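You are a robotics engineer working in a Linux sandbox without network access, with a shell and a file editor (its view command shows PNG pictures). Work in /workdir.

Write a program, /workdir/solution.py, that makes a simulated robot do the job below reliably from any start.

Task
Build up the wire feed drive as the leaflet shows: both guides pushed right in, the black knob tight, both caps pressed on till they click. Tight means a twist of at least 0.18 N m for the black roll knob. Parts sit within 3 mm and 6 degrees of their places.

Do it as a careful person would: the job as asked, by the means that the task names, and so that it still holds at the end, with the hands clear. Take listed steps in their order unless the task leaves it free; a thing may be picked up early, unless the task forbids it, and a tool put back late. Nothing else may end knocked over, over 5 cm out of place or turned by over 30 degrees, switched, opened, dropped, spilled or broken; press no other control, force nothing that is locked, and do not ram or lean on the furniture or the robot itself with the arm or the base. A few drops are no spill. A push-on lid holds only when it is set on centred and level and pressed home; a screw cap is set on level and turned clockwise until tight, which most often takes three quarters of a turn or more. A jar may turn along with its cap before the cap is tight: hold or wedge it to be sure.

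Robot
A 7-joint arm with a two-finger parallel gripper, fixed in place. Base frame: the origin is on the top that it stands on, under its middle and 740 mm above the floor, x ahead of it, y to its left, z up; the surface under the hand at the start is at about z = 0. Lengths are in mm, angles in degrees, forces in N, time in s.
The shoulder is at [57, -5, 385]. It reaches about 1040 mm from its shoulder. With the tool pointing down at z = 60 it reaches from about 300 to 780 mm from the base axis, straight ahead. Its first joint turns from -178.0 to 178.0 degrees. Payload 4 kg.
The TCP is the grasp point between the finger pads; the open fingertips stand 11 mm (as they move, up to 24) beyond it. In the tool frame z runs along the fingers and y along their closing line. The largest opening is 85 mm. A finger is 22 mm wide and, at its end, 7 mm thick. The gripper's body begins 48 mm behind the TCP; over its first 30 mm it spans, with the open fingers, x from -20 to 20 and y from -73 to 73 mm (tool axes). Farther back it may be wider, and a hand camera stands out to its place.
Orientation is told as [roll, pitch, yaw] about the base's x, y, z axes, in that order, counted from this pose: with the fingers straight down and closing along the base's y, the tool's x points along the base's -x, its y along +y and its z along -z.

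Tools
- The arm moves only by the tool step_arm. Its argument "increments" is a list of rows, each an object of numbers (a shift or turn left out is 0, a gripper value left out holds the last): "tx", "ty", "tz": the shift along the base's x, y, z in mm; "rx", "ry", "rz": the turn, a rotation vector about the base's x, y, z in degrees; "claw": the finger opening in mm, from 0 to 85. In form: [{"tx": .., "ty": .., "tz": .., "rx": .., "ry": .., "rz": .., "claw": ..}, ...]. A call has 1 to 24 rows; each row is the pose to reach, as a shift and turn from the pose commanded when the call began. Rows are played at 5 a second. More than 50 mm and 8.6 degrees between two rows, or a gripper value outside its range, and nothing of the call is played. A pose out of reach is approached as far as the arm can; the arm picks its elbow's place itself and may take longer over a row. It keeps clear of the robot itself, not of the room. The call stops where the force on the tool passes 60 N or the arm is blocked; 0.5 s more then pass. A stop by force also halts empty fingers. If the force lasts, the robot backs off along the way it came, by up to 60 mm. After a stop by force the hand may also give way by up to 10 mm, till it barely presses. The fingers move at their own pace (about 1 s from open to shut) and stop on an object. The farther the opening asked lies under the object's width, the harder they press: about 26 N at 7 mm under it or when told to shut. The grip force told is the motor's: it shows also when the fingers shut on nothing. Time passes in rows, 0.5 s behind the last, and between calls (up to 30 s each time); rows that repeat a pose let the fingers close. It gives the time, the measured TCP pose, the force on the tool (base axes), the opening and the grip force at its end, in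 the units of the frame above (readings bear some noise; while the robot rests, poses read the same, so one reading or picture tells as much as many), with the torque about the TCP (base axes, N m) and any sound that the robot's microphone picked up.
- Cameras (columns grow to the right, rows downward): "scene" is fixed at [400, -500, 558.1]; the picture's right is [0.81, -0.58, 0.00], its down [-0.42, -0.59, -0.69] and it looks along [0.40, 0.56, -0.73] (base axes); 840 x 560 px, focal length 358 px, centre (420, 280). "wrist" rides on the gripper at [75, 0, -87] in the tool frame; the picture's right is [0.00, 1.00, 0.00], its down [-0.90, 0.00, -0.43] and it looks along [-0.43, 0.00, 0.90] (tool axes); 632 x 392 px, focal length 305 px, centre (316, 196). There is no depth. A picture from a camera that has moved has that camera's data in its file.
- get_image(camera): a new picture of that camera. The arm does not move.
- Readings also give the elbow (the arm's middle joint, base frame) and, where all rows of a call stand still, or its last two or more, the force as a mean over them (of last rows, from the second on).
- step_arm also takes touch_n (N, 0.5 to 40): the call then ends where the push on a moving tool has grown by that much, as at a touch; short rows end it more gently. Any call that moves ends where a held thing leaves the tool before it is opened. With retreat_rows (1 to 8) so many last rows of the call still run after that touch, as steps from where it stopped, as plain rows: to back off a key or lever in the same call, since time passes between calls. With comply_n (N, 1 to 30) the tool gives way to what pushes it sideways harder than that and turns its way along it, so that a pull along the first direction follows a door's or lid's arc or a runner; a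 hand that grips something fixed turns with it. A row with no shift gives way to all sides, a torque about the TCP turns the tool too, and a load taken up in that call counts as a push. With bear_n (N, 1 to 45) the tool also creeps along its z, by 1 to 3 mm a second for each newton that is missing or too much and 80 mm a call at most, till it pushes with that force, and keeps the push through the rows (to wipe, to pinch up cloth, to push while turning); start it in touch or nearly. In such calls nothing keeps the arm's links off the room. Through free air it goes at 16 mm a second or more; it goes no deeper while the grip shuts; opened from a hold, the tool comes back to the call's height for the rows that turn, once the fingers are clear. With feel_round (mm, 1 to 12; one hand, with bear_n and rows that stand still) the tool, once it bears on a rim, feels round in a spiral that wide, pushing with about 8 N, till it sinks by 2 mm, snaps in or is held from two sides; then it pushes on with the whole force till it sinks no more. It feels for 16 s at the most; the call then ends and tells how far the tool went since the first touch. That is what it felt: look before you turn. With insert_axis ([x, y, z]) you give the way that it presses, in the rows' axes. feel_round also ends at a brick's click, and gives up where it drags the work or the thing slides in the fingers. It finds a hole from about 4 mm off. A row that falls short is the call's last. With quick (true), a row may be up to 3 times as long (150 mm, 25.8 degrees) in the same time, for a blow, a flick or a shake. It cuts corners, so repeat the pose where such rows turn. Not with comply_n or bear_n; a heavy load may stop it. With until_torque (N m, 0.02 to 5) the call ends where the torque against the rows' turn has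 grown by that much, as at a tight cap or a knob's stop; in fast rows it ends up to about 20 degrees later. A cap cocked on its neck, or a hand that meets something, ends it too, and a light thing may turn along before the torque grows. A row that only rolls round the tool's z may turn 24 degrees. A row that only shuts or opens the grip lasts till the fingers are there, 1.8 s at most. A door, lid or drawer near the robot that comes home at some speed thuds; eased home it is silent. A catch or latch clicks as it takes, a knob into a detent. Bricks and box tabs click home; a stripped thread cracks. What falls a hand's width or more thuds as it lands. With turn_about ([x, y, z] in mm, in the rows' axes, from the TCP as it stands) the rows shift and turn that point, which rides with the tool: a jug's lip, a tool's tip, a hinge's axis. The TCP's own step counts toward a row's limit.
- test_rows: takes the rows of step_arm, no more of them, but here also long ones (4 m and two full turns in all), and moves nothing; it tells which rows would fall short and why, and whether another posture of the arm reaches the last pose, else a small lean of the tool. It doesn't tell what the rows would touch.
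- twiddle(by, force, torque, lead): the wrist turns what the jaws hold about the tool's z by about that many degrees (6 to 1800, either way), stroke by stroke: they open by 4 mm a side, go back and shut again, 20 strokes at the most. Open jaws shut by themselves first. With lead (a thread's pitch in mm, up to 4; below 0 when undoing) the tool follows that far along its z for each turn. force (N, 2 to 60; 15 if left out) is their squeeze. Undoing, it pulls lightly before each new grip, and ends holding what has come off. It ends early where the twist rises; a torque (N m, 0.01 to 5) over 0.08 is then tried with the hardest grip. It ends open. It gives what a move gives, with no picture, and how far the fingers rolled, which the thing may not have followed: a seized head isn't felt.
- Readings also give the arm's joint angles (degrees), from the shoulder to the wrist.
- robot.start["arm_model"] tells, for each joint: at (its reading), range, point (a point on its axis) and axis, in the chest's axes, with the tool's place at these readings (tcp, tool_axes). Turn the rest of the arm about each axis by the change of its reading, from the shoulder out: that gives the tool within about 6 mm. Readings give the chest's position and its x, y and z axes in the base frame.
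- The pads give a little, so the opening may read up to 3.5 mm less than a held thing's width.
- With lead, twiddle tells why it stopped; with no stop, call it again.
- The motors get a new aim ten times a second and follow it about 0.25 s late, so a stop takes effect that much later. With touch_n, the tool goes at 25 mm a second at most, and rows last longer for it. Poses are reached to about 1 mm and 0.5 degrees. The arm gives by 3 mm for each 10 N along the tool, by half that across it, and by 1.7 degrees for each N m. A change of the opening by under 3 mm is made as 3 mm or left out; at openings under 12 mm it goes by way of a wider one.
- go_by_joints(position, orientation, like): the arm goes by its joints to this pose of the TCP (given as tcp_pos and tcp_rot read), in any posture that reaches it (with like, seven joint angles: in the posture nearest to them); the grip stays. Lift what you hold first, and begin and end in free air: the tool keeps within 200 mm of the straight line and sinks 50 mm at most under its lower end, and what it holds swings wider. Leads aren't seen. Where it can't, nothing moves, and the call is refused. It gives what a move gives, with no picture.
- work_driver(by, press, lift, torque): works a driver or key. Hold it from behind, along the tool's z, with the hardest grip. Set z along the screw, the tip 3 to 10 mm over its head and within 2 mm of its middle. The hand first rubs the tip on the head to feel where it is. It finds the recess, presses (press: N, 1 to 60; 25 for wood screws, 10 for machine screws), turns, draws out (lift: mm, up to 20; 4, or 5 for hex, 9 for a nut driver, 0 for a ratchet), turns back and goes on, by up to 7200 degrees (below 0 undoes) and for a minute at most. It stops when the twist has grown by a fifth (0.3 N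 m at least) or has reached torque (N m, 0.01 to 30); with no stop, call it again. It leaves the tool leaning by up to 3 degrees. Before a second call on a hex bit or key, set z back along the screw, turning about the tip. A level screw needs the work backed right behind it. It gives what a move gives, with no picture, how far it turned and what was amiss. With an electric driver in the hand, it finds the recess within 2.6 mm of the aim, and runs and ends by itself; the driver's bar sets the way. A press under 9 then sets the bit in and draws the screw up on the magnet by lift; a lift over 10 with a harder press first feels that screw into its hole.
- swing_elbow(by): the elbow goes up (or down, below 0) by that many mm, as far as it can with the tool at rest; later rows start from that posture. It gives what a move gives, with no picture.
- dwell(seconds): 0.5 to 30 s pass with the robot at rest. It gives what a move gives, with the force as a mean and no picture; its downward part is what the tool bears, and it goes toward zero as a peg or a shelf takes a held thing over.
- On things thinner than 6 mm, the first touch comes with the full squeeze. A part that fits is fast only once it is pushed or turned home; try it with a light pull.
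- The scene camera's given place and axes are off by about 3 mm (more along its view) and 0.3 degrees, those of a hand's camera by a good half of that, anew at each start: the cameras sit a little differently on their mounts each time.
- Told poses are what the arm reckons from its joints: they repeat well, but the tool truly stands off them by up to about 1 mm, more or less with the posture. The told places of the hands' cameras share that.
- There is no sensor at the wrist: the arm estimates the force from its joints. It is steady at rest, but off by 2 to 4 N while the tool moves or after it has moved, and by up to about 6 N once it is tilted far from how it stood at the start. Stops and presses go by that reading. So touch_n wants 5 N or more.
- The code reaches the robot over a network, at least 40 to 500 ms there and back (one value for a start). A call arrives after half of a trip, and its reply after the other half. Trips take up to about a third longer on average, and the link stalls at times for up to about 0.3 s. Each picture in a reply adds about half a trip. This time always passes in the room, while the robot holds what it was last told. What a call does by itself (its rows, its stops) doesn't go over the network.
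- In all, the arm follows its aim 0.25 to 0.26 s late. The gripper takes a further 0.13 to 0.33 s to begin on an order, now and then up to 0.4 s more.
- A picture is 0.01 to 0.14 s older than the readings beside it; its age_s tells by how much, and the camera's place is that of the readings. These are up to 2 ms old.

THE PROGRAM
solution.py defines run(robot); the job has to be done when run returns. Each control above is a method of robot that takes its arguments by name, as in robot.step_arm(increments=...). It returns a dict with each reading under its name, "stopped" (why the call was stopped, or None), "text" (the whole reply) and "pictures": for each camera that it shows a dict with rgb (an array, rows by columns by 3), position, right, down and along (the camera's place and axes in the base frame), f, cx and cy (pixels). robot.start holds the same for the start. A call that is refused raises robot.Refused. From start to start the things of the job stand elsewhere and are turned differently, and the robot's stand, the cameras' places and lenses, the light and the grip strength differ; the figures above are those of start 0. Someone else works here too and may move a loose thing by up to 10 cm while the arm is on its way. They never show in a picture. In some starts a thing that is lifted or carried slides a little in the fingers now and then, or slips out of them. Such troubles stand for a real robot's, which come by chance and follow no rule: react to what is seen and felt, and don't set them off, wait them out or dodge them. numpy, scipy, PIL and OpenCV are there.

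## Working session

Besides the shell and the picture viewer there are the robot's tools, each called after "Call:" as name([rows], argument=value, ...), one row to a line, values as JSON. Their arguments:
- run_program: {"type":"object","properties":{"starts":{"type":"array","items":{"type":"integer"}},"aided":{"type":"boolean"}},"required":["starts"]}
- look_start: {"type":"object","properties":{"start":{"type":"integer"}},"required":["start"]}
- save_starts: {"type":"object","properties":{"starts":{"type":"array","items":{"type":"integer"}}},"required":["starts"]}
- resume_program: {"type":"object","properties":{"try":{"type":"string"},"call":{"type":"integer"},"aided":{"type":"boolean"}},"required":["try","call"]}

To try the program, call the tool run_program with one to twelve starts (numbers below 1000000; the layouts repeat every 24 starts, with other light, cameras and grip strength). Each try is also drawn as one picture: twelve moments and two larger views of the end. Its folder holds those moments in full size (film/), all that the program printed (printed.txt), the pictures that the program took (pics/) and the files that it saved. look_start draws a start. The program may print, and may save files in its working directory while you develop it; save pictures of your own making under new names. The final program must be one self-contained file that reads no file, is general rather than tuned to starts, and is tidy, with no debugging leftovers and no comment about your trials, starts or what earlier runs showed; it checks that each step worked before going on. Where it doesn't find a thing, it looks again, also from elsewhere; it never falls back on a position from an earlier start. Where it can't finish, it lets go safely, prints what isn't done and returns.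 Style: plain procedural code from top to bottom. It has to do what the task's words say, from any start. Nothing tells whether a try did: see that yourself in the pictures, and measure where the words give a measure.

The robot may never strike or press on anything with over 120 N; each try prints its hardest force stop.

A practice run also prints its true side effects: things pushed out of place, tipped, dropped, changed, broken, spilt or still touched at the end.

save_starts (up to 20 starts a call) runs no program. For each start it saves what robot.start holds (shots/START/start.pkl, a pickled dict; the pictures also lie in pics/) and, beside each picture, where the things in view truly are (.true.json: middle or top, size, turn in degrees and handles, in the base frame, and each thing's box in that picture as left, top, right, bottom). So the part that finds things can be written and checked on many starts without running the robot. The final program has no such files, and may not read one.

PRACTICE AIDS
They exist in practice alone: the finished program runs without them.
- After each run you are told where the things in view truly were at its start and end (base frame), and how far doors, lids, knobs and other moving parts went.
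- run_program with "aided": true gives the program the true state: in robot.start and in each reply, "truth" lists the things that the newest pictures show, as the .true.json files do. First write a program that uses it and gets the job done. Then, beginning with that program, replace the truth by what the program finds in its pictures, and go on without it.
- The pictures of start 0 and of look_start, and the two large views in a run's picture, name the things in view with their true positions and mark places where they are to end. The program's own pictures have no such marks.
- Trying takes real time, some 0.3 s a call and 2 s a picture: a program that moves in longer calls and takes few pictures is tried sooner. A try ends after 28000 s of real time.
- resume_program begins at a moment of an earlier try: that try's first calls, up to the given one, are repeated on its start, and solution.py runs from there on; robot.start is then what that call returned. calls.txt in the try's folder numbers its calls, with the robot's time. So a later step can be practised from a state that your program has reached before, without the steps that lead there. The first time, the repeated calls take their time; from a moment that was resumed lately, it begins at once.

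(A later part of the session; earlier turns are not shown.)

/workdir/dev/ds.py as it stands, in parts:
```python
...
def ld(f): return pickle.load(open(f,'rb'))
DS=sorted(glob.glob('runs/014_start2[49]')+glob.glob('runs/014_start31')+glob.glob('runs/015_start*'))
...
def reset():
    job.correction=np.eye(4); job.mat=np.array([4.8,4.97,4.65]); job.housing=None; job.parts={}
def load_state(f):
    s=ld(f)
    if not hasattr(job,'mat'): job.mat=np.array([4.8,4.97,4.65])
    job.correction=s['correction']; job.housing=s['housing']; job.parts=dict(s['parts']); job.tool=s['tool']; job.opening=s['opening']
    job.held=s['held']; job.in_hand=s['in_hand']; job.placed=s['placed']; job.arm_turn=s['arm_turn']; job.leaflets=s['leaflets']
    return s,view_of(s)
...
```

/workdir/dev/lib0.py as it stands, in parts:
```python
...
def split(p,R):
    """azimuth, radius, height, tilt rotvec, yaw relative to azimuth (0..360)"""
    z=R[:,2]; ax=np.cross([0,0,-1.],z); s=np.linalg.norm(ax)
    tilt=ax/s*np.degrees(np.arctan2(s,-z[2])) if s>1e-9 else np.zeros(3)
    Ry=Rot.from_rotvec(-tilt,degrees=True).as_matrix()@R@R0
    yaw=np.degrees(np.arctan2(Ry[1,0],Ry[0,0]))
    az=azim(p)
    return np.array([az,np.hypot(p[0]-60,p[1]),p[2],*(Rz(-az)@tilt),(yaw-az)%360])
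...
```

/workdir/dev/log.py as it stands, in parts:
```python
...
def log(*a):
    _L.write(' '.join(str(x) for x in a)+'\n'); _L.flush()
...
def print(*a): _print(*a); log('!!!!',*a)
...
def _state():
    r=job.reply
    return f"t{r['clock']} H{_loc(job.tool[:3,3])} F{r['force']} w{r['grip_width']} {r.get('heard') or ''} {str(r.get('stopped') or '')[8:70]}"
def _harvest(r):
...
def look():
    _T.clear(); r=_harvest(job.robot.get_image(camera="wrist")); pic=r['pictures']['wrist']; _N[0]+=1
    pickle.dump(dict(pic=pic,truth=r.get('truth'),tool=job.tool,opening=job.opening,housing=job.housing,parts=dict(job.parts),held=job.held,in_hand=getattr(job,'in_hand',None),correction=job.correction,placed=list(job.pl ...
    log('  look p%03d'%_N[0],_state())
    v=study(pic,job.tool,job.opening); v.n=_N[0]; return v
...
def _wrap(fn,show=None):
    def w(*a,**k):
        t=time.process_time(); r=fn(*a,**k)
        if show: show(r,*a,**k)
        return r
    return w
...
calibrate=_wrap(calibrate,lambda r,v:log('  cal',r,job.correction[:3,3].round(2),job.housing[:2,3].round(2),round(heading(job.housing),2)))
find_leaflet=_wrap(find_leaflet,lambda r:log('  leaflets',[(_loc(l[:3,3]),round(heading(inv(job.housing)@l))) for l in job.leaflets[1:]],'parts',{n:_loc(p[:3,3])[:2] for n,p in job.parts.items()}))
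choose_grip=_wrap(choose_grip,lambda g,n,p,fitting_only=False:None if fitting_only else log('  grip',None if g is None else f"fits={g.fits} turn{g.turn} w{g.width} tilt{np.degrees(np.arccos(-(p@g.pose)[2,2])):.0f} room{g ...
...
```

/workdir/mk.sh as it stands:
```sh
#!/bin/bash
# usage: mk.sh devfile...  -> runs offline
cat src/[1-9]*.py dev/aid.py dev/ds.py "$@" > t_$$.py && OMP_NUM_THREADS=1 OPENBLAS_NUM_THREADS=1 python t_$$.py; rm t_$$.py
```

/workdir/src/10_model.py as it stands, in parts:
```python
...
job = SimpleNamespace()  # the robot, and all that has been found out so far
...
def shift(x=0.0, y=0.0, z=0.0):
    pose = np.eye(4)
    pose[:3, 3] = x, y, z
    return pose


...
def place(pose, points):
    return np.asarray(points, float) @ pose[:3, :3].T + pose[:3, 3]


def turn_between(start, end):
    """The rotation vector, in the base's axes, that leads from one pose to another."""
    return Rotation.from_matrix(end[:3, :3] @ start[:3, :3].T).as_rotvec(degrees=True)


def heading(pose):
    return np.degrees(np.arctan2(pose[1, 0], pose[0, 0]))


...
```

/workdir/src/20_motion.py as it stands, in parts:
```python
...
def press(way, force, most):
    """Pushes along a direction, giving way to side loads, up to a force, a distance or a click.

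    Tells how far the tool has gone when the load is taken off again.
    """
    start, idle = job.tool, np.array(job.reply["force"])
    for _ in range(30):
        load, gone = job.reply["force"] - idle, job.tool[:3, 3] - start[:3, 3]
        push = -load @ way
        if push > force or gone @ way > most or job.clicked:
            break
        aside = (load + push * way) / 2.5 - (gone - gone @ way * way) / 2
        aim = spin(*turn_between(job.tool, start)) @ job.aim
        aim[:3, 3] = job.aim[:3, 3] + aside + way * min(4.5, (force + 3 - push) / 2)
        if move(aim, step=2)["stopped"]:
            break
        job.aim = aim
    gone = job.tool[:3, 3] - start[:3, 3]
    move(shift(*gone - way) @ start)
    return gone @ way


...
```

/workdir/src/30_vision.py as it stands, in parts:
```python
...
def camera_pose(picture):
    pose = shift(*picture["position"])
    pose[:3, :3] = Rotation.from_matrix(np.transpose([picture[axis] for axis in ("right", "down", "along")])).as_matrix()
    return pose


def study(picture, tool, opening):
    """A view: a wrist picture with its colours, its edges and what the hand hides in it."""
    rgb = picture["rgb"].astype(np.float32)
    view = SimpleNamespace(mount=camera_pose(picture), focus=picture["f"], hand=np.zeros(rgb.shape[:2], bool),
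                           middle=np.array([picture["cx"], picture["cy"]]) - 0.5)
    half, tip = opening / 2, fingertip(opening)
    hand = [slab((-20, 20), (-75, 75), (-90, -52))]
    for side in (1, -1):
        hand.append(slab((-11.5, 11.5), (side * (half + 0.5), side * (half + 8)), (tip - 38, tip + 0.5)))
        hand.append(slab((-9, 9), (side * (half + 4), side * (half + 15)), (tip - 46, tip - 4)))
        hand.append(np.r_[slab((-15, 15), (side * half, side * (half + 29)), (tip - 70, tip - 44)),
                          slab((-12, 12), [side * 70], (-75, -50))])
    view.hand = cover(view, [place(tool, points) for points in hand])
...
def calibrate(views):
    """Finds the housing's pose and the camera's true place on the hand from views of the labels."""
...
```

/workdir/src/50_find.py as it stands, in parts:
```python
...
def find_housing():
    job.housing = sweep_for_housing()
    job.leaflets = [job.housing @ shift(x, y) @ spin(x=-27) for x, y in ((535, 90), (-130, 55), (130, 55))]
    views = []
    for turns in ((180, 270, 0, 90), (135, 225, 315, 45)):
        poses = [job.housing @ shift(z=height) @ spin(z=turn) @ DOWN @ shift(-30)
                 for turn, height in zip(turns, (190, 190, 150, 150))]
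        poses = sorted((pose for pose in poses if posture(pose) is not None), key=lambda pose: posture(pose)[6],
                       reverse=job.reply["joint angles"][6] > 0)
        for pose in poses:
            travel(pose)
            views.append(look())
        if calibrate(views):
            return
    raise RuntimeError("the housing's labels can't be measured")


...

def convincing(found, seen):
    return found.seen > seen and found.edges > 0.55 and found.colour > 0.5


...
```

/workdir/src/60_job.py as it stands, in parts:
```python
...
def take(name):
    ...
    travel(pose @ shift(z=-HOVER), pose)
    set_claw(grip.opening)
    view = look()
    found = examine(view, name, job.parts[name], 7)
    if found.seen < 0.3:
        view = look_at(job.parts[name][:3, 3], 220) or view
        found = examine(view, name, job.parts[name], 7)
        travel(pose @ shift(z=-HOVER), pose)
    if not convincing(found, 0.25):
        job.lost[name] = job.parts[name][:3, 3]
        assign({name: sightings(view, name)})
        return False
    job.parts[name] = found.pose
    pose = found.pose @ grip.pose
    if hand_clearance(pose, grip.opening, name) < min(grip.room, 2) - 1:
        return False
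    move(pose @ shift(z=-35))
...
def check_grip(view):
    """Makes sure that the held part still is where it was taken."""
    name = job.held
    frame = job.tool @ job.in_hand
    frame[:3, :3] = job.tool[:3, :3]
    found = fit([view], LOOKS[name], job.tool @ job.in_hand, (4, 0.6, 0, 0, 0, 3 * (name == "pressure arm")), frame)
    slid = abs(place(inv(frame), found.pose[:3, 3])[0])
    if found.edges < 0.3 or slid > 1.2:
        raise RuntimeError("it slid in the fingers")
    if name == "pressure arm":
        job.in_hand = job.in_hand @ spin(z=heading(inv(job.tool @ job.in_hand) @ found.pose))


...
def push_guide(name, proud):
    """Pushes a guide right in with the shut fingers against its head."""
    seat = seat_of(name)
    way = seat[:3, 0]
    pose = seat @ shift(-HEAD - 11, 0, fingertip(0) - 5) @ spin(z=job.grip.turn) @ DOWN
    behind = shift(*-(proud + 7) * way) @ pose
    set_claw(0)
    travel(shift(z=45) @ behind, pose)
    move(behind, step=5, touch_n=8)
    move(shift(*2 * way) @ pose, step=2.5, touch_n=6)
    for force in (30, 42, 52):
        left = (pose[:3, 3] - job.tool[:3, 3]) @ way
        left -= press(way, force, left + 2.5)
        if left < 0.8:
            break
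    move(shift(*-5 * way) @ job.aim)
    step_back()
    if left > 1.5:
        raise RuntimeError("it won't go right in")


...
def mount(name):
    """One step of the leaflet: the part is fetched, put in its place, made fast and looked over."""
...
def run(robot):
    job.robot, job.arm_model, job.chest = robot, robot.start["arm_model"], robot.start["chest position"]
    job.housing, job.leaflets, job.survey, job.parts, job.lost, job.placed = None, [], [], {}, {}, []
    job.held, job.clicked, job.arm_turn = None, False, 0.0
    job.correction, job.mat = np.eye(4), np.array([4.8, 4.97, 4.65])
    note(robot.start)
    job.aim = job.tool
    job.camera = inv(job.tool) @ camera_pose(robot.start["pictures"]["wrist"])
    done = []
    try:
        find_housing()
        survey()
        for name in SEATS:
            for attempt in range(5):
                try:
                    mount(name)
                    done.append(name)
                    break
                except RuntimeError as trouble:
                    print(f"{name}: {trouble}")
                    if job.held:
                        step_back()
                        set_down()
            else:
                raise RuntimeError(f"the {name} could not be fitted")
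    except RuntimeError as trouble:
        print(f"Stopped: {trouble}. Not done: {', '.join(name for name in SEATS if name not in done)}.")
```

View /workdir/v/a.png

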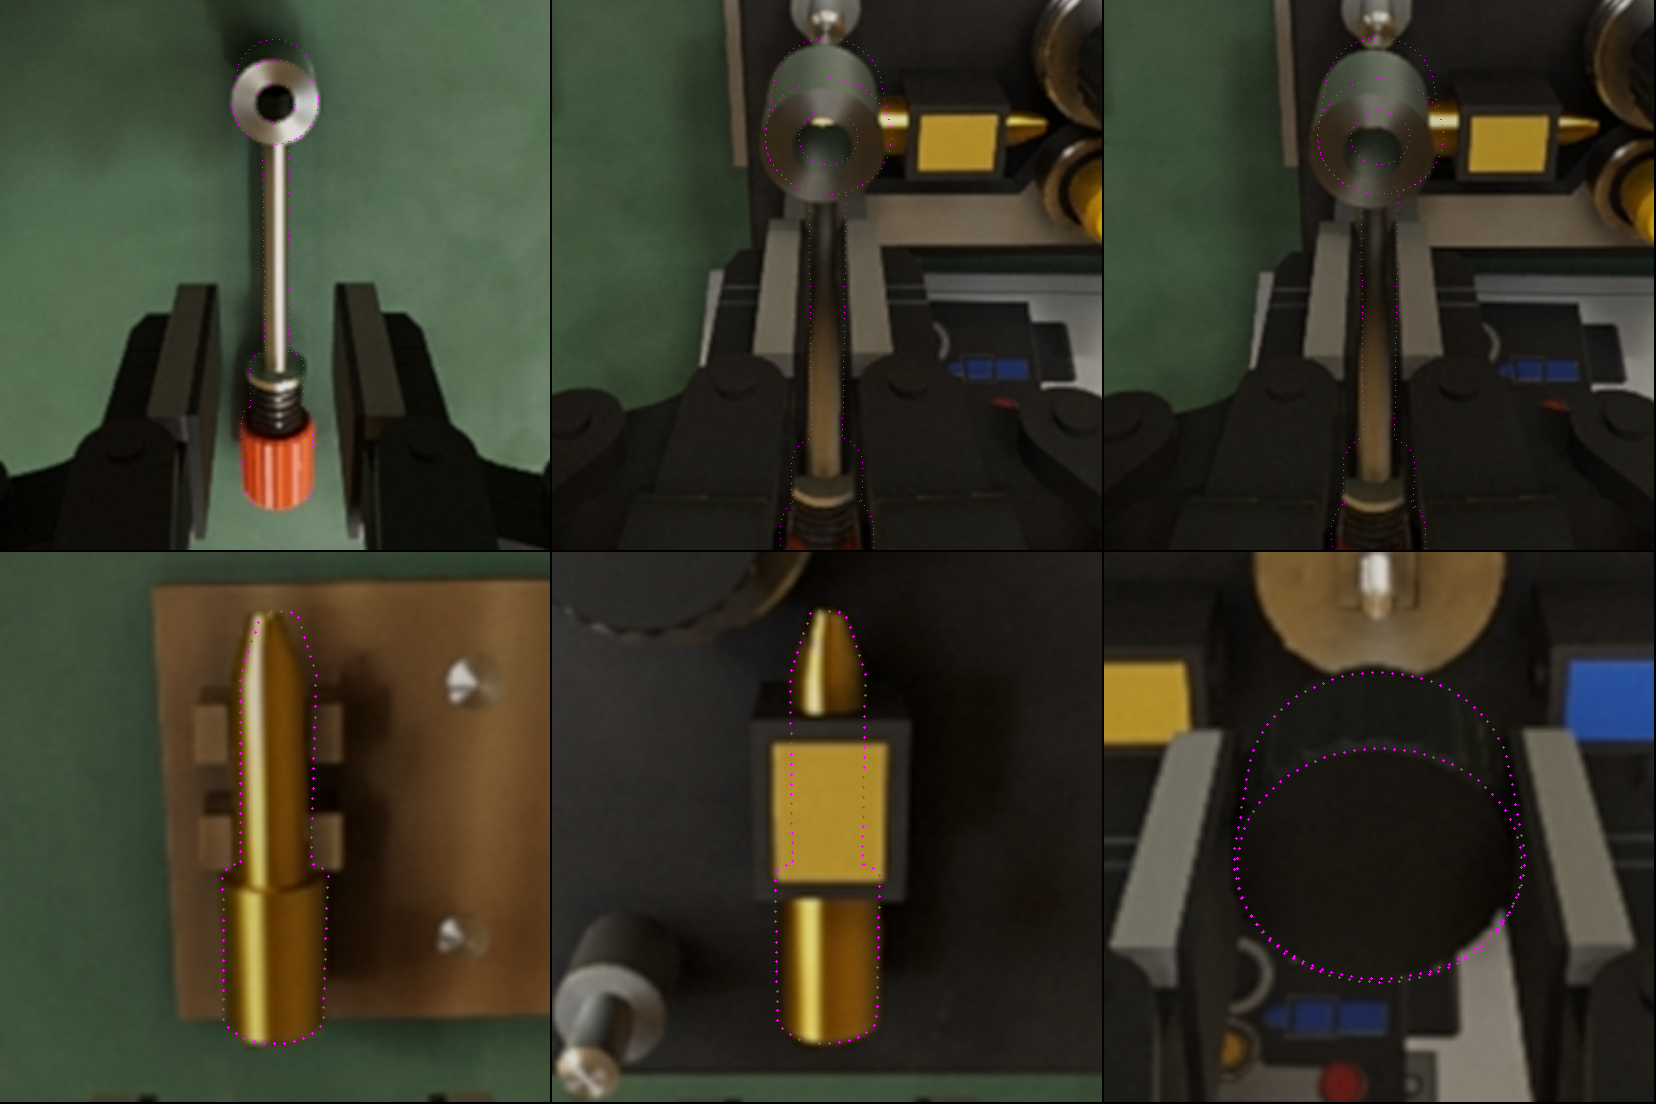

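```bash
cd /workdir && cat > dev/t11.py <<'E'
R='runs/018_start25/'
C=[]
for f in sorted(glob.glob(R+'p*.pkl')):
    s=ld(f); C.append(inv(s['tool'])@camera_pose(s['pic']))
M=C[0]
E=np.array([np.r_[(c@inv(M))[:3,3],turn_between(M,c)] for c in C])
print(E.mean(0).round(2),E.std(0).round(2),np.abs(E-E.mean(0)).max(0).round(2))
print(s['pic']['position'],s['pic']['right'],s['pic']['f'],s['pic']['cx'],s['pic']['cy'])
print(s['correction'][:3,3],turn_between(np.eye(4),s['correction']))
print(M.round(3))
E
./mk.sh dev/t11.py
```

```text
[-0.86 -0.59  0.08 -0.01  0.07 -0.03] [0.8  0.71 0.35 0.04 0.05 0.03] [1.24 1.15 0.98 0.12 0.12 0.12]
[ 445.2 -219.9  256.1] [ 1.     -0.0007  0.0022] 304.8 316.0 196.0
[-0.18067685  2.00852161 -2.36639263] [0.27687385 0.1589683  0.08401572]
[[ -0.     -0.902  -0.432  76.027]
 [  1.     -0.     -0.      0.549]
 [  0.     -0.432   0.902 -87.436]
 [  0.      0.      0.      1.   ]]
```

```bash
cd /workdir && cat > dev/t11.py <<'E'
def analyse(files):
    T=[];P=[]
    for f in files:
        s=ld(f); T.append(s['tool']); P.append(camera_pose(s['pic']))
    A=np.vstack([np.c_[t[:3,:3],np.eye(3)] for t in T]); b=np.concatenate([p[:3,3]-t[:3,3] for p,t in zip(P,T)])
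    x,*_=np.linalg.lstsq(A,b,rcond=None); r=(A@x-b).reshape(-1,3)
    x2,*_=np.linalg.lstsq(A[:,:3],b,rcond=None); r2=(A[:,:3]@x2-b).reshape(-1,3)
    print(files[0][5:16],len(files),'tool',x[:3].round(2),'base',x[3:].round(2),'res',r.std(0).round(2),'| tool only',x2.round(2),r2.std(0).round(2))
    return T,P,r
T,P,r=analyse(sorted(glob.glob('runs/018_start25/p*.pkl')))
for k in range(0,len(T),3): print(k+1,T[k][:3,3].round(),round(heading(T[k])),(P[k][:3,3]-place(T[k],[75,0,-87])).round(2),(inv(T[k])@P[k])[:3,3].round(2),r[k].round(2))
for d in DS: analyse(sorted(glob.glob(d+'/*.pkl')))
E
./mk.sh dev/t11.py
```

```text
018_start25 69 tool [ 75.05  -0.05 -86.91] base [-0.75 -0.77  0.62] res [0.21 0.2  0.28] | tool only [ 75.06  -0.1  -87.45] [0.21 0.24 0.27]
1 [483. -75. 345.] -100 [-0.72 -0.91  0.44] [ 76.03   0.55 -87.44] [0.02 0.08 0.09]
4 [ 517. -266.  190.] -89 [-0.99 -0.9   0.5 ] [ 75.89   0.99 -87.5 ] [0.29 0.09 0.03]
7 [ 647. -305.  218.] -90 [-0.96 -0.75  0.63] [ 75.95   0.96 -87.25] [ 0.26 -0.1  -0.07]
10 [ 687. -134.  218.] -90 [-0.85 -0.46  0.59] [ 75.66   0.86 -87.34] [ 0.16 -0.39 -0.03]
13 [ 518. -275.  151.] 30 [-0.81 -0.58  0.27] [ 74.01   0.09 -87.27] [ 0.08 -0.11  0.26]
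16 [ 518. -275.  172.] 90 [-0.65 -0.9   0.6 ] [ 74.1   -0.65 -87.6 ] [-0.16  0.19 -0.07]
19 [ 330. -307.   92.] 180 [-0.75 -0.42  0.53] [ 75.74  -0.42 -87.53] [-0.06 -0.4  -0.  ]
22 [ 611. -295.  152.] -180 [-0.8  -0.66  0.86] [ 75.8   -0.66 -87.86] [-0.01 -0.16 -0.34]
25 [ 309. -278.  218.] 90 [-0.8  -0.63  0.59] [ 74.69  -0.8  -87.8 ] [-0.01 -0.05 -0.03]
28 [ 387. -134.  218.] -90 [-0.46 -1.46 -0.01] [ 76.31   0.46 -86.36] [-0.24  0.61  0.57]
31 [ 309. -279.  218.] 90 [-0.76 -0.74  0.54] [ 74.56  -0.77 -87.8 ] [-0.04  0.07  0.02]
34 [ 387. -134.  218.] -90 [-0.35 -1.37  0.44] [ 76.42   0.35 -86.81] [-0.35  0.51  0.12]
37 [ 310. -278.  218.] 90 [-1.06 -0.74  0.59] [ 74.58  -1.07 -87.84] [ 0.26  0.06 -0.03]
40 [ 387. -134.  218.] -90 [-1.   -0.85  0.48] [ 75.97   1.01 -87.07] [ 0.31 -0.    0.08]
43 [ 450. -295.  153.] 0 [-0.69 -0.73  0.34] [ 74.3    0.72 -87.34] [-0.01  0.01  0.19]
46 [ 574. -326.  153.] 75 [-0.9 -0.6  0.4] [ 74.19  -0.72 -87.4 ] [ 0.11 -0.1   0.13]
49 [ 574. -328.  167.] 90 [-1.18 -0.75  0.77] [ 74.26  -1.19 -87.77] [ 0.37  0.04 -0.24]
52 [ 368. -162.   81.] 90 [-0.96 -0.75  0.57] [ 74.26  -0.96 -87.57] [ 0.15  0.03 -0.04]
55 [ 439. -114.   81.] 105 [-0.77 -0.94  0.44] [ 74.29  -0.99 -87.44] [-0.05  0.22  0.09]
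58 [ 519. -310.  180.] 90 [-0.84 -0.65  0.33] [ 74.34  -0.84 -87.33] [ 0.04 -0.06  0.2 ]
61 [ 446. -294.  167.] 90 [-0.38 -0.6   1.4 ] [ 74.4   -0.38 -88.4 ] [-0.42 -0.11 -0.87]
64 [ 558. -155.   84.] -135 [-0.48 -0.77  0.57] [ 75.88  -0.2  -87.57] [-0.27 -0.08 -0.04]
67 [ 446. -293.  167.] 90 [-1.06 -0.75  1.07] [ 74.26  -1.06 -88.07] [ 0.25  0.03 -0.54]
014_start24 19 tool [ 75.02   0.1  -87.25] base [ 1.13 -0.24  0.25] res [0.24 0.19 0.19] | tool only [ 74.93  -0.18 -87.44] [0.33 0.27 0.18]
014_start29 19 tool [ 75.04  -0.02 -87.37] base [-0.81  0.82  0.17] res [0.22 0.18 0.19] | tool only [ 75.43  -0.17 -87.57] [0.33 0.34 0.17]
014_start31 19 tool [ 75.09  -0.03 -87.4 ] base [-0.73  1.05  0.09] res [0.22 0.22 0.33] | tool only [ 75.16   0.02 -87.64] [0.23 0.22 0.34]
015_start25 19 tool [ 75.11  -0.05 -87.49] base [-0.85 -0.82  0.05] res [0.32 0.32 0.23] | tool only [ 75.08   0.08 -87.47] [0.35 0.31 0.23]
015_start26 19 tool [ 75.14  -0.01 -87.68] base [ 0.35 -1.11 -0.07] res [0.24 0.3  0.26] | tool only [ 74.99  -0.03 -87.6 ] [0.26 0.32 0.26]
015_start27 19 tool [ 74.94  -0.08 -87.44] base [-0.74  0.23  0.13] res [0.24 0.2  0.35] | tool only [ 74.88  -0.13 -87.65] [0.26 0.21 0.35]
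015_start30 19 tool [ 75.14   0.02 -87.56] base [ 1.01 -0.11 -0.1 ] res [0.21 0.15 0.25] | tool only [ 75.16   0.27 -87.38] [0.28 0.22 0.25]
015_start32 19 tool [ 75.07  -0.02 -87.5 ] base [ 0.03 -0.92  0.02] res [0.1  0.18 0.25] | tool only [ 75.03  -0.14 -87.51] [0.13 0.2  0.25]
015_start34 19 tool [ 75.06   0.04 -87.42] base [-0.34 -1.04  0.15] res [0.16 0.17 0.21] | tool only [ 74.99  -0.09 -87.64] [0.19 0.2  0.21]
015_start37 19 tool [ 75.23  -0.01 -87.36] base [-0.19  0.92  0.1 ] res [0.22 0.27 0.22] | tool only [ 75.12  -0.1  -87.48] [0.24 0.29 0.22]
015_start38 19 tool [ 75.05  -0.02 -86.88] base [-0.45 -0.66  0.74] res [0.2  0.28 0.26] | tool only [ 75.09   0.01 -87.59] [0.22 0.3  0.25]
```

```bash
cd /workdir && python - <<'E'
p='src/30_vision.py'; s=open(p).read()
s=s.replace('''    view = SimpleNamespace(mount=camera_pose(picture), focus=picture["f"], hand=np.zeros(rgb.shape[:2], bool),
                           middle=np.array([picture["cx"], picture["cy"]]) - 0.5)''','''    view = SimpleNamespace(mount=job.offset @ camera_pose(picture), tool=tool, hand=np.zeros(rgb.shape[:2], bool),
                           focus=picture["f"], middle=np.array([picture["cx"], picture["cy"]]) - 0.5)''')
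s=s.rstrip('\n')+'''


def align_frames(views):
    """Removes the fixed shift between the camera's told places and the tool's, from views at several turns."""
    rates = np.vstack([np.c_[view.tool[:3, :3], np.eye(3, 2)] for view in views])
    gaps = np.concatenate([view.mount[:3, 3] - view.tool[:3, 3] for view in views])
    job.camera[:3, 3], stray = np.split(np.linalg.lstsq(rates, gaps, rcond=None)[0], [3])
    job.offset = shift(*-stray)
    job.housing = job.offset @ job.housing


'''
open(p,'w').write(s)
p='src/50_find.py'; s=open(p).read()
s=s.replace('''        if calibrate(views):
            return
''','''        if calibrate(views):
            return align_frames(views)
''')
s=s.replace('''def convincing(found, seen):
    return found.seen > seen and found.edges > 0.55 and found.colour > 0.5''','''def convincing(found, seen, edges=0.55):
    return found.seen > seen and found.edges > edges and found.colour > 0.5''')
open(p,'w').write(s)
p='src/60_job.py'; s=open(p).read()
s=s.replace("if not convincing(found, 0.25):","if not convincing(found, 0.25, 0.45):")
s=s.replace('''    name = job.held
    frame = job.tool @ job.in_hand''','''    name, job.tool = job.held, view.mount @ inv(job.camera)
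    frame = job.tool @ job.in_hand''')
s=s.replace("if found.edges < 0.3 or slid > 1.2:","if found.edges < 0.25 or slid > 1.6:")
s=s.replace("job.correction, job.mat = np.eye(4), np.array([4.8, 4.97, 4.65])","job.offset, job.correction, job.mat = np.eye(4), np.eye(4), np.array([4.8, 4.97, 4.65])")
s=s.replace("for force in (30, 42, 52):","for force in (24, 45):")
open(p,'w').write(s)
p='src/20_motion.py'; s=open(p).read()
s=s.replace("if push > force or gone @ way > most or job.clicked:","if push > force or gone @ way > most or job.clicked or norm(job.aim[:3, 3] - job.tool[:3, 3]) > 26:")
open(p,'w').write(s)
p='dev/log.py'; s=open(p).read()
s=s.replace("correction=job.correction,","correction=job.correction,offset=job.offset,camera=job.camera,")
s=s.replace("find_leaflet=_wrap(","align_frames=_wrap(align_frames,lambda r,v:log('  offset',job.offset[:3,3].round(2),job.camera[:3,3].round(2)))\nfind_leaflet=_wrap(")
s=s.replace("{str(r.get('stopped') or '')[8:70]}\"","{str(r.get('stopped') or '').replace('the force on the tool changed by as much as was asked','TOUCH')[:70]}\"")
open(p,'w').write(s)
p='dev/ds.py'; s=open(p).read()
s=s.replace("job.correction=np.eye(4); job.mat","job.offset=np.eye(4); job.correction=np.eye(4); job.mat").replace("job.correction=s['correction'];","job.correction=s['correction']; job.offset=s.get('offset',np.eye(4)); job.camera=s.get('camera');")
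open(p,'w').write(s)
E
tail -c 300 src/30_vision.py | cat -A | tail -5; ./build.sh dev/log.py
```

```text
    job.camera[:3, 3], stray = np.split(np.linalg.lstsq(rates, gaps, rcond=None)[0], [3])$
    job.offset = shift(*-stray)$
    job.housing = job.offset @ job.housing$
$
$
1242 solution.py
```

Call:
run_program(starts=[25,24,26,27], aided=true)

```text
start 25: the program ran to its end; ended at 800 s after 299 calls; force stops 0; side effects: none; picture: runs/019_start25/film.png
truly, at the start (base frame, mm): square-bored drive roll middle [817.0, -197.0, 6.0], turned 43.0 degrees; pressure arm middle [611.0, -54.0, 20.0], turned -174.0 degrees; pressure roller middle [371.0, -156.0, 6.0], turned 84.0 degrees; blue inlet guide middle [313.0, -305.0, 18.0], turned 90.0 degrees; brass outlet guide middle [317.0, -245.0, 18.0], turned -90.0 degrees; orange-knobbed tensioner middle [797.0, -311.0, 10.0], turned -121.0 degrees; black roll knob middle [687.0, -257.0, 12.0], turned -48.0 degrees; red pivot cap middle [299.0, -167.0, 8.0], turned -169.0 degrees; yellow axle cap middle [442.0, -111.0, 8.0], turned 24.0 degrees; feed drive leaflet middle [610.0, -489.0, 133.0], turned 179.0 degrees
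truly, at the end (base frame, mm): square-bored drive roll middle [520.0, -274.0, 78.0], turned -90.0 degrees; pressure arm middle [512.0, -320.0, 82.0], turned -180.0 degrees; pressure roller middle [520.0, -311.0, 78.0], turned 84.0 degrees; blue inlet guide middle [566.0, -295.0, 78.0], turned -179.0 degrees; brass outlet guide middle [474.0, -295.0, 78.0], turned 90.0 degrees; orange-knobbed tensioner middle [448.0, -316.0, 94.0], turned -180.0 degrees; black roll knob middle [520.0, -275.0, 96.0], turned -9.0 degrees; red pivot cap middle [575.0, -327.0, 95.0], turned -154.0 degrees; yellow axle cap middle [520.0, -311.0, 93.0], turned 10.0 degrees; feed drive leaflet middle [610.0, -489.0, 133.0], turned 179.0 degrees; red tray middle [130.0, -250.0, 12.0], turned 180.0 degrees
truly, parts that move: light switch rocker turns from -7 (shut) to 7 (open) degrees: 7 at the start, 7 to 7 on the way, 7 at the end

start 24: the program ran to its end; ended at 708 s after 283 calls; force stops 0; side effects: none; picture: runs/019_start24/film.png
truly, at the start (base frame, mm): square-bored drive roll middle [493.0, -171.0, 6.0], turned 29.0 degrees; pressure arm middle [788.0, -243.0, 20.0], turned -138.0 degrees; pressure roller middle [669.0, -256.0, 6.0], turned -135.0 degrees; blue inlet guide middle [313.0, -305.0, 18.0], turned 90.0 degrees; brass outlet guide middle [317.0, -245.0, 18.0], turned -90.0 degrees; orange-knobbed tensioner middle [601.0, -21.0, 10.0], turned -85.0 degrees; black roll knob middle [448.0, -49.0, 12.0], turned 57.0 degrees; red pivot cap middle [293.0, -161.0, 8.0], turned 146.0 degrees; yellow axle cap middle [359.0, -177.0, 8.0], turned -61.0 degrees; light switch rocker middle [600.0, -636.0, 453.0], turned to 7.0 degrees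 (shut -7.0, open 7.0); feed drive leaflet middle [605.0, -514.0, 133.0], turned 179.0 degrees; torch leaflet middle [-20.0, -494.0, 133.0], turned -180.0 degrees; red tray middle [130.0, -250.0, 12.0], turned -180.0 degrees
truly, at the end (base frame, mm): square-bored drive roll middle [520.0, -274.0, 78.0], turned -91.0 degrees; pressure arm middle [511.0, -319.0, 82.0], turned 180.0 degrees; pressure roller middle [520.0, -310.0, 78.0], turned -61.0 degrees; blue inlet guide middle [566.0, -295.0, 78.0], turned 161.0 degrees; brass outlet guide middle [474.0, -295.0, 78.0], turned 81.0 degrees; orange-knobbed tensioner middle [449.0, -316.0, 94.0], turned -180.0 degrees; black roll knob middle [520.0, -275.0, 96.0], turned -7.0 degrees; red pivot cap middle [575.0, -327.0, 95.0], turned 161.0 degrees; yellow axle cap middle [520.0, -310.0, 93.0], turned -61.0 degrees; feed drive leaflet middle [605.0, -514.0, 133.0], turned 179.0 degrees; red tray middle [130.0, -250.0, 12.0], turned -180.0 degrees; cream swirl ring middle [90.0, -155.0, 8.0], turned -180.0 degrees
truly, parts that move: light switch rocker turns from -7 (shut) to 7 (open) degrees: 7 at the start, 7 to 7 on the way, 7 at the end

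start 26: the program ran to its end; ended at 736 s after 301 calls; force stops 0; side effects: none; picture: runs/019_start26/film.png
truly, at the start (base frame, mm): square-bored drive roll middle [180.0, 624.0, 6.0], turned -113.0 degrees; pressure arm middle [248.0, 456.0, 20.0], turned -82.0 degrees; pressure roller middle [208.0, 284.0, 6.0], turned 178.0 degrees; blue inlet guide middle [355.0, 213.0, 18.0], turned -180.0 degrees; brass outlet guide middle [295.0, 217.0, 18.0], turned 0.0 degrees; orange-knobbed tensioner middle [307.0, 670.0, 10.0], turned -171.0 degrees; black roll knob middle [114.0, 475.0, 12.0], turned -132.0 degrees; red pivot cap middle [177.0, 469.0, 8.0], turned -23.0 degrees; yellow axle cap middle [274.0, 305.0, 8.0], turned -47.0 degrees; feed drive leaflet middle [527.0, 460.0, 133.0], turned -93.0 degrees
truly, at the end (base frame, mm): square-bored drive roll middle [324.0, 420.0, 78.0], turned 90.0 degrees; pressure arm middle [370.0, 412.0, 82.0], turned -90.0 degrees; pressure roller middle [361.0, 420.0, 78.0], turned 178.0 degrees; blue inlet guide middle [345.0, 466.0, 78.0], turned -90.0 degrees; brass outlet guide middle [345.0, 374.0, 78.0], turned 180.0 degrees; orange-knobbed tensioner middle [367.0, 348.0, 94.0], turned -90.0 degrees; black roll knob middle [324.0, 420.0, 96.0], turned -102.0 degrees; red pivot cap middle [377.0, 475.0, 95.0], turned -23.0 degrees; yellow axle cap middle [361.0, 420.0, 93.0], turned 73.0 degrees; feed drive leaflet middle [527.0, 460.0, 133.0], turned -93.0 degrees; red tray middle [300.0, 30.0, 12.0], turned -90.0 degrees; cream swirl ring middle [205.0, -10.0, 8.0], turned -90.0 degrees
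truly, parts that move: light switch rocker turns from -7 (shut) to 7 (open) degrees: 7 at the start, 7 to 7 on the way, 7 at the end
drive roll: it slid in the fingers

start 27: the program ran to its end; ended at 398 s after 154 calls; force stops 0; side effects: none; picture: runs/019_start27/film.png
truly, at the start (base frame, mm): square-bored drive roll middle [661.0, 426.0, 6.0], turned -55.0 degrees; pressure arm middle [763.0, 343.0, 20.0], turned 80.0 degrees; pressure roller middle [606.0, 322.0, 6.0], turned 98.0 degrees; blue inlet guide middle [437.0, 6.0, 18.0], turned 135.0 degrees; brass outlet guide middle [397.0, 51.0, 18.0], turned -45.0 degrees; orange-knobbed tensioner middle [534.0, 393.0, 10.0], turned 148.0 degrees; black roll knob middle [472.0, 215.0, 12.0], turned -101.0 degrees; red pivot cap middle [405.0, 230.0, 8.0], turned -114.0 degrees; yellow axle cap middle [372.0, 193.0, 8.0], turned 156.0 degrees; feed drive leaflet middle [712.0, -23.0, 133.0], turned -135.0 degrees; torch leaflet middle [335.0, -363.0, 133.0], turned -135.0 degrees; light switch rocker middle [874.0, -25.0, 453.0], turned to 7.0 degrees (shut -7.0, open 7.0); red tray middle [269.0, -85.0, 12.0], turned -135.0 degrees
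truly, at the end (base frame, mm): square-bored drive roll middle [562.0, 173.0, 78.0], turned -136.0 degrees; pressure arm middle [763.0, 343.0, 20.0], turned 80.0 degrees; pressure roller middle [606.0, 322.0, 6.0], turned 98.0 degrees; blue inlet guide middle [437.0, 6.0, 18.0], turned 135.0 degrees; brass outlet guide middle [397.0, 51.0, 18.0], turned -45.0 degrees; orange-knobbed tensioner middle [534.0, 393.0, 10.0], turned 148.0 degrees; black roll knob middle [570.0, -13.0, 16.0], turned -12.0 degrees; red pivot cap middle [405.0, 230.0, 8.0], turned -114.0 degrees; yellow axle cap middle [372.0, 193.0, 8.0], turned 156.0 degrees; feed drive leaflet middle [712.0, -23.0, 133.0], turned -135.0 degrees; red tray middle [269.0, -85.0, 12.0], turned -135.0 degrees
truly, parts that move: light switch rocker turns from -7 (shut) to 7 (open) degrees: 7 at the start, 7 to 7 on the way, 7 at the end
drive roll: it slipped out of the fingers
drive roll: it slipped out of the fingers
black knob: it slipped out of the fingers
black knob: it doesn't get tight
black knob: it doesn't get tight
black knob: it doesn't get tight
black knob: it doesn't get tight
Stopped: the black knob could not be fitted. Not done: black knob, blue guide, brass guide, pressure arm, red cap, pressure roller, yellow cap, tensioner.
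```

View /workdir/runs/019_start25/film.png

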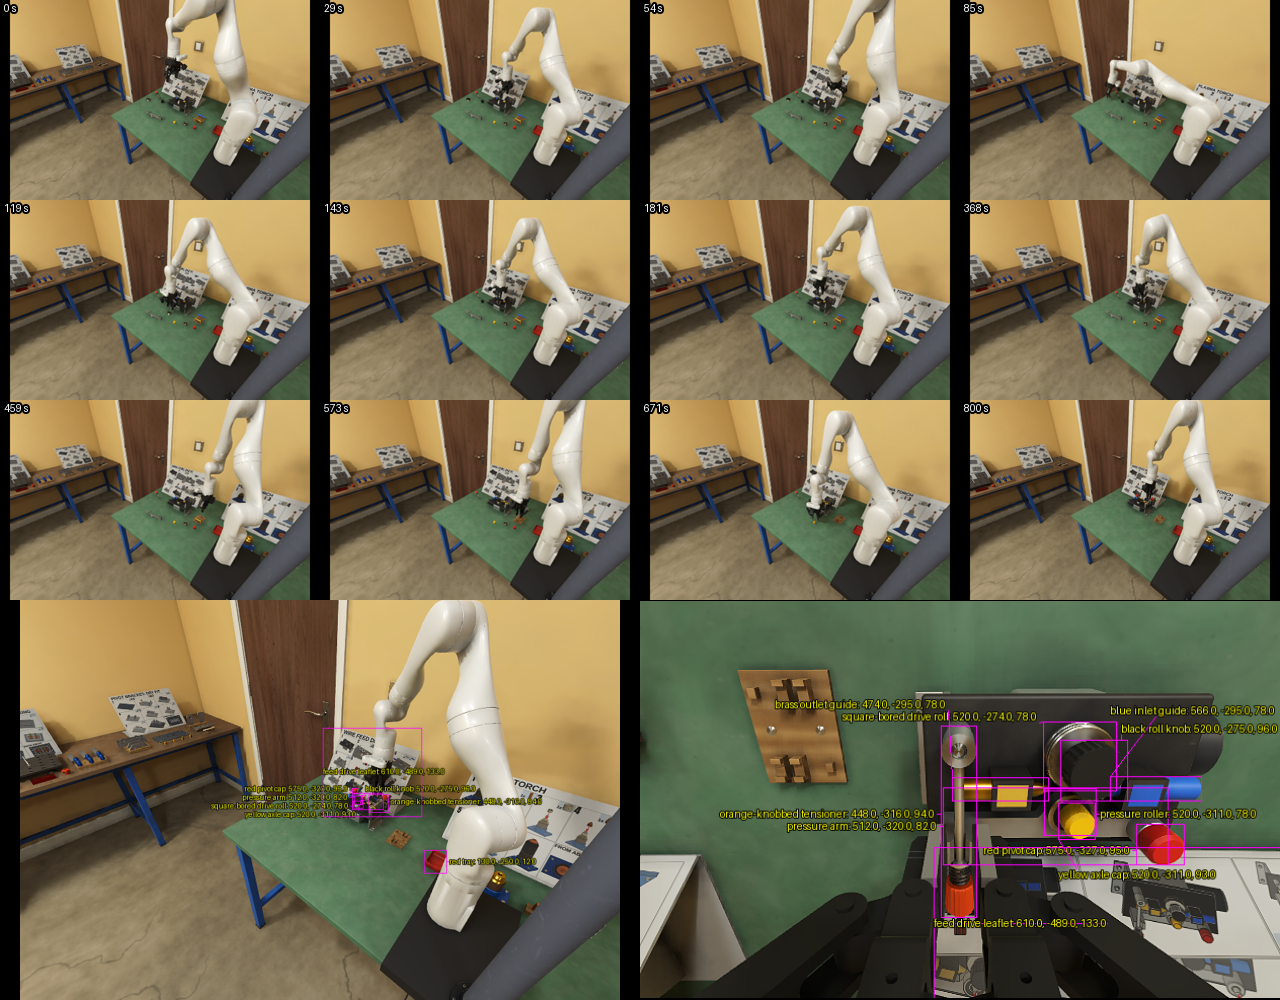

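```bash
cd /workdir; sed -n '/SURVEY/,$p' runs/019_start27/log.txt | cut -c1-200 | head -70; grep -h -B3 -A3 "slid in" runs/019_start26/log.txt | cut -c1-200
```

```text
SURVEY t31 cpu1
  look p006 t43.6 H[-129.5, 9.8, 218.5] F[0.8, -1.8, 0.2] w85.3  
  look p007 t49.6 H[130.0, 10.2, 219.1] F[0.3, -0.4, 0.9] w85.3  
  look p008 t53.3 H[130.1, -160.0, 218.8] F[0.6, -1.1, 1.3] w85.3  
  look p009 t59.4 H[-169.8, -160.2, 218.8] F[-1.1, -0.9, 2.8] w85.3  
  leaflets [([32.0, 128.0, 0.0], 0)] parts {'tensioner': [-187.3, -205.9], 'pressure arm': [-205.1, 32.6], 'blue guide': [201.6, 10.2], 'brass guide': [208.8, -49.5], 'drive roll': [-247.4, -127.7], '
MOUNT drive roll t59 cpu6
TAKE drive roll t59 cpu6
  grip fits=False turn240 w40 tilt15 room20.7 open54 at [-247.4, -127.7, 0.0]
  look p010 t69.3 H[-240.2, -117.7, 78.6] F[-0.5, -0.4, 1.9] w54.4  
  examine drive roll seen1.00 edges0.85 col0.90 moved [-1.3 -1.7] TRUE [-248.8, -129.3, 6.0] tool[4.8, -0.3, 73.9] yaw80 tilt0
    move {'touch_n': 8} to [-250.1, -130.8, 25.9] t74.7 H[-250.0, -130.5, 25.8] F[1.1, -1.1, 2.2] w54.4  
SET_DOWN t80 cpu9
    move {'touch_n': 6} to [-100.2, -261.7, 22.8] t90.2 H[-100.7, -261.4, 26.0] F[-0.8, -1.7, 2.9] w40.1  stopped in row 12: TOUCH; the commanded pose now lies on the row's lin
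TAKE drive roll t94 cpu10
  grip fits=True turn270 w40 tilt0 room34.5 open54 at [-100.0, -260.0, 0.0]
  look p011 t97.9 H[-99.8, -260.2, 78.7] F[-0.2, -0.2, 0.8] w54.1  
  examine drive roll seen1.00 edges0.86 col0.97 moved [-0.1  0.2] TRUE [-100.4, -259.6, 6.0] tool[0.7, -0.1, 72.7] yaw110 tilt0
    move {'touch_n': 8} to [-100.2, -259.9, 23.8] t102.9 H[-100.3, -260.2, 23.9] F[0.7, -1.5, 2.3] w54.1  
    move {} to [-100.2, -259.9, 58.8] t107.4 H[-100.7, -260.2, 48.1] F[0.6, -1.2, -0.3] w0.0  stopped in row 1: the held thing left the tool; the commanded pose is 
!!!! drive roll: it slipped out of the fingers
MOUNT drive roll t107 cpu11
SEARCH drive roll t107 cpu11
  look p012 t111.1 H[-100.4, -289.9, 169.0] F[0.1, 0.7, 1.1] w0.0  
TAKE drive roll t111 cpu11
  grip fits=True turn210 w40 tilt0 room29.3 open54 at [-100.0, -259.1, 0.0]
  look p013 t117.8 H[-100.0, -259.6, 78.8] F[1.2, -1.6, 1.2] w54.4  
  examine drive roll seen1.00 edges0.87 col0.97 moved [-0.3 -0.2] TRUE [-100.4, -259.6, 6.0] tool[-0.5, -0.3, 72.8] yaw109 tilt0
    move {'touch_n': 8} to [-100.2, -259.3, 23.8] t123.1 H[-100.1, -259.4, 23.7] F[-0.2, -1.7, 2.9] w54.4  
PUT_ON_PIN drive roll t128 cpu12
!!!! drive roll: it slipped out of the fingers
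MOUNT drive roll t137 cpu12
SEARCH drive roll t137 cpu12
  look p014 t143.6 H[-35.1, -121.9, 168.7] F[-1.4, -0.1, 2.0] w0.0  
TAKE drive roll t144 cpu13
  grip fits=True turn195 w40 tilt0 room5.0 open54 at [0.8, -122.8, 0.0]
  look p015 t152.3 H[-3.4, -127.2, 78.4] F[-0.8, -1.5, 2.8] w54.4  
  examine drive roll seen1.00 edges0.79 col0.94 moved [-0.3 -0.4] TRUE [0.8, -123.2, 6.0] tool[5.4, 0.4, 72.4] yaw-148 tilt0
    move {'touch_n': 8} to [-3.4, -127.6, 23.8] t157.5 H[-3.5, -127.4, 23.5] F[0.7, -1.1, 2.8] w54.4  
PUT_ON_PIN drive roll t162 cpu15
  look p016 t174.6 H[5.5, -18.8, 149.8] F[0.7, -1.2, 0.2] w40.1  
  INHAND drive roll seen0.79 edges0.88 col1.00 [-0.27 -0.34  0.  ] [-0. -0.  0.] TRUE [0.2, -20.7, 132.0] tool[5.9, -0.9, 18.3] yaw-0 tilt0
  bearings 2 seen0.58 edges0.95 col1.00 [-0.16 -0.2   0.88] turn -0.00
    move {'touch_n': 8} to [5.7, -19.0, 122.0] t178.8 H[5.8, -19.3, 121.5] F[-0.8, -2.1, 3.3] w40.1  
    move {'touch_n': 8} to [5.6, -18.8, 93.5] t182.3 H[5.3, -18.8, 94.9] F[-0.6, -0.6, 4.8] w40.1  
  look p017 t185.8 H[5.2, -18.9, 148.4] F[1.5, -1.2, 2.3] w44.9  
  bearings 2 seen1.00 edges0.95 col1.00 [ 0.42 -0.04 -0.71] turn 0.00
  SIGHTED drive roll seen1.00 edges0.84 col1.00 proud 1.0 yaw 0.2 TRUE [-0.0, -20.4, 77.8] tool[5.0, -0.3, 71.3] yaw-0 tilt0
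MOUNT black knob t186 cpu16
TAKE black knob t186 cpu16
  grip fits=True turn75 w30 tilt0 room19.1 open44 at [33.7, -113.2, -0.2]
  look p018 t196.2 H[34.0, -113.0, 88.1] F[-0.7, 0.0, 1.9] w44.9  
  examine black knob seen1.00 edges0.67 col0.86 moved [1.4 0.3] TRUE [35.2, -113.8, 11.8] tool[0.3, -1.4, 76.3] yaw34 tilt0
    move {'touch_n': 8} to [35.0, -112.9, 33.1] t201.3 H[34.7, -112.7, 32.5] F[1.7, -0.8, 2.7] w44.9  
PUT_ON_PIN black knob t206 cpu17
!!!! black knob: it slipped out of the fingers
MOUNT black knob t208 cpu17
SEARCH black knob t208 cpu17
  look p019 t220.2 H[38.0, -141.6, 168.6] F[-1.1, -0.8, 2.3] w0.0  
TAKE black knob t220 cpu17
  grip fits=True turn195 w30 tilt0 room14.8 open44 at [148.8, -69.7, 0.0]
  look p020 t230.3 H[148.8, -70.0, 88.4] F[2.2, -1.3, 3.1] w44.5  
  examine black knob seen0.95 edges0.48 col0.63 moved [7. 2.] 
    move {'touch_n': 8} to [155.8, -67.7, 33.3] t235.3 H[155.1, -67.5, 33.2] F[0.4, -0.6, 3.0] w44.5  
PUT_ON_PIN black knob t240 cpu18
  look p021 t256.8 H[-0.1, -19.4, 171.9] F[0.3, -0.6, 2.5] w29.6  
  INHAND black knob seen0.77 edges0.36 col0.79 [-0.44 -0.14  0.  ] [-0. -0.  0.] TRUE [-0.0, -16.2, 149.8] tool[-3.2, -0.1, 22.2] yaw-59 tilt180
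  bearings 2 seen0.85 edges0.95 col1.00 [-0.58 -0.09 -0.01] turn 0.00
    move {'touch_n': 8} to [0.0, -20.0, 131.7] t261.0 H[-0.4, -20.1, 131.6] F[0.6, -1.3, 2.7] w29.6  
    move {'touch_n': 8} to [0.2, -19.8, 115.2] t262.8 H[-0.6, -20.3, 130.1] F[1.1, -0.6, 2.8] w29.6  stopped in row 4: TOUCH; the commanded pose now lies on the row's line
PUT_ON_PIN drive roll t67 cpu9
  look p012 t81.5 H[-0.0, -20.7, 150.8] F[-0.5, 0.1, 0.2] w39.5  
  INHAND drive roll seen0.80 edges0.44 col1.00 [2.18 0.5  0.  ] [-0.  0.  0.] TRUE [0.3, -21.1, 130.0] tool[-0.4, -0.4, 21.5] yaw174 tilt0
!!!! drive roll: it slid in the fingers
SET_DOWN t82 cpu9
    move {'touch_n': 6} to [59.8, -155.1, 21.2] t90.9 H[59.9, -154.8, 27.8] F[-1.0, 0.5, 0.7] w39.5  stopped in row 11: TOUCH; the commanded pose now lies on the row's lin
MOUNT drive roll t94 cpu10
```

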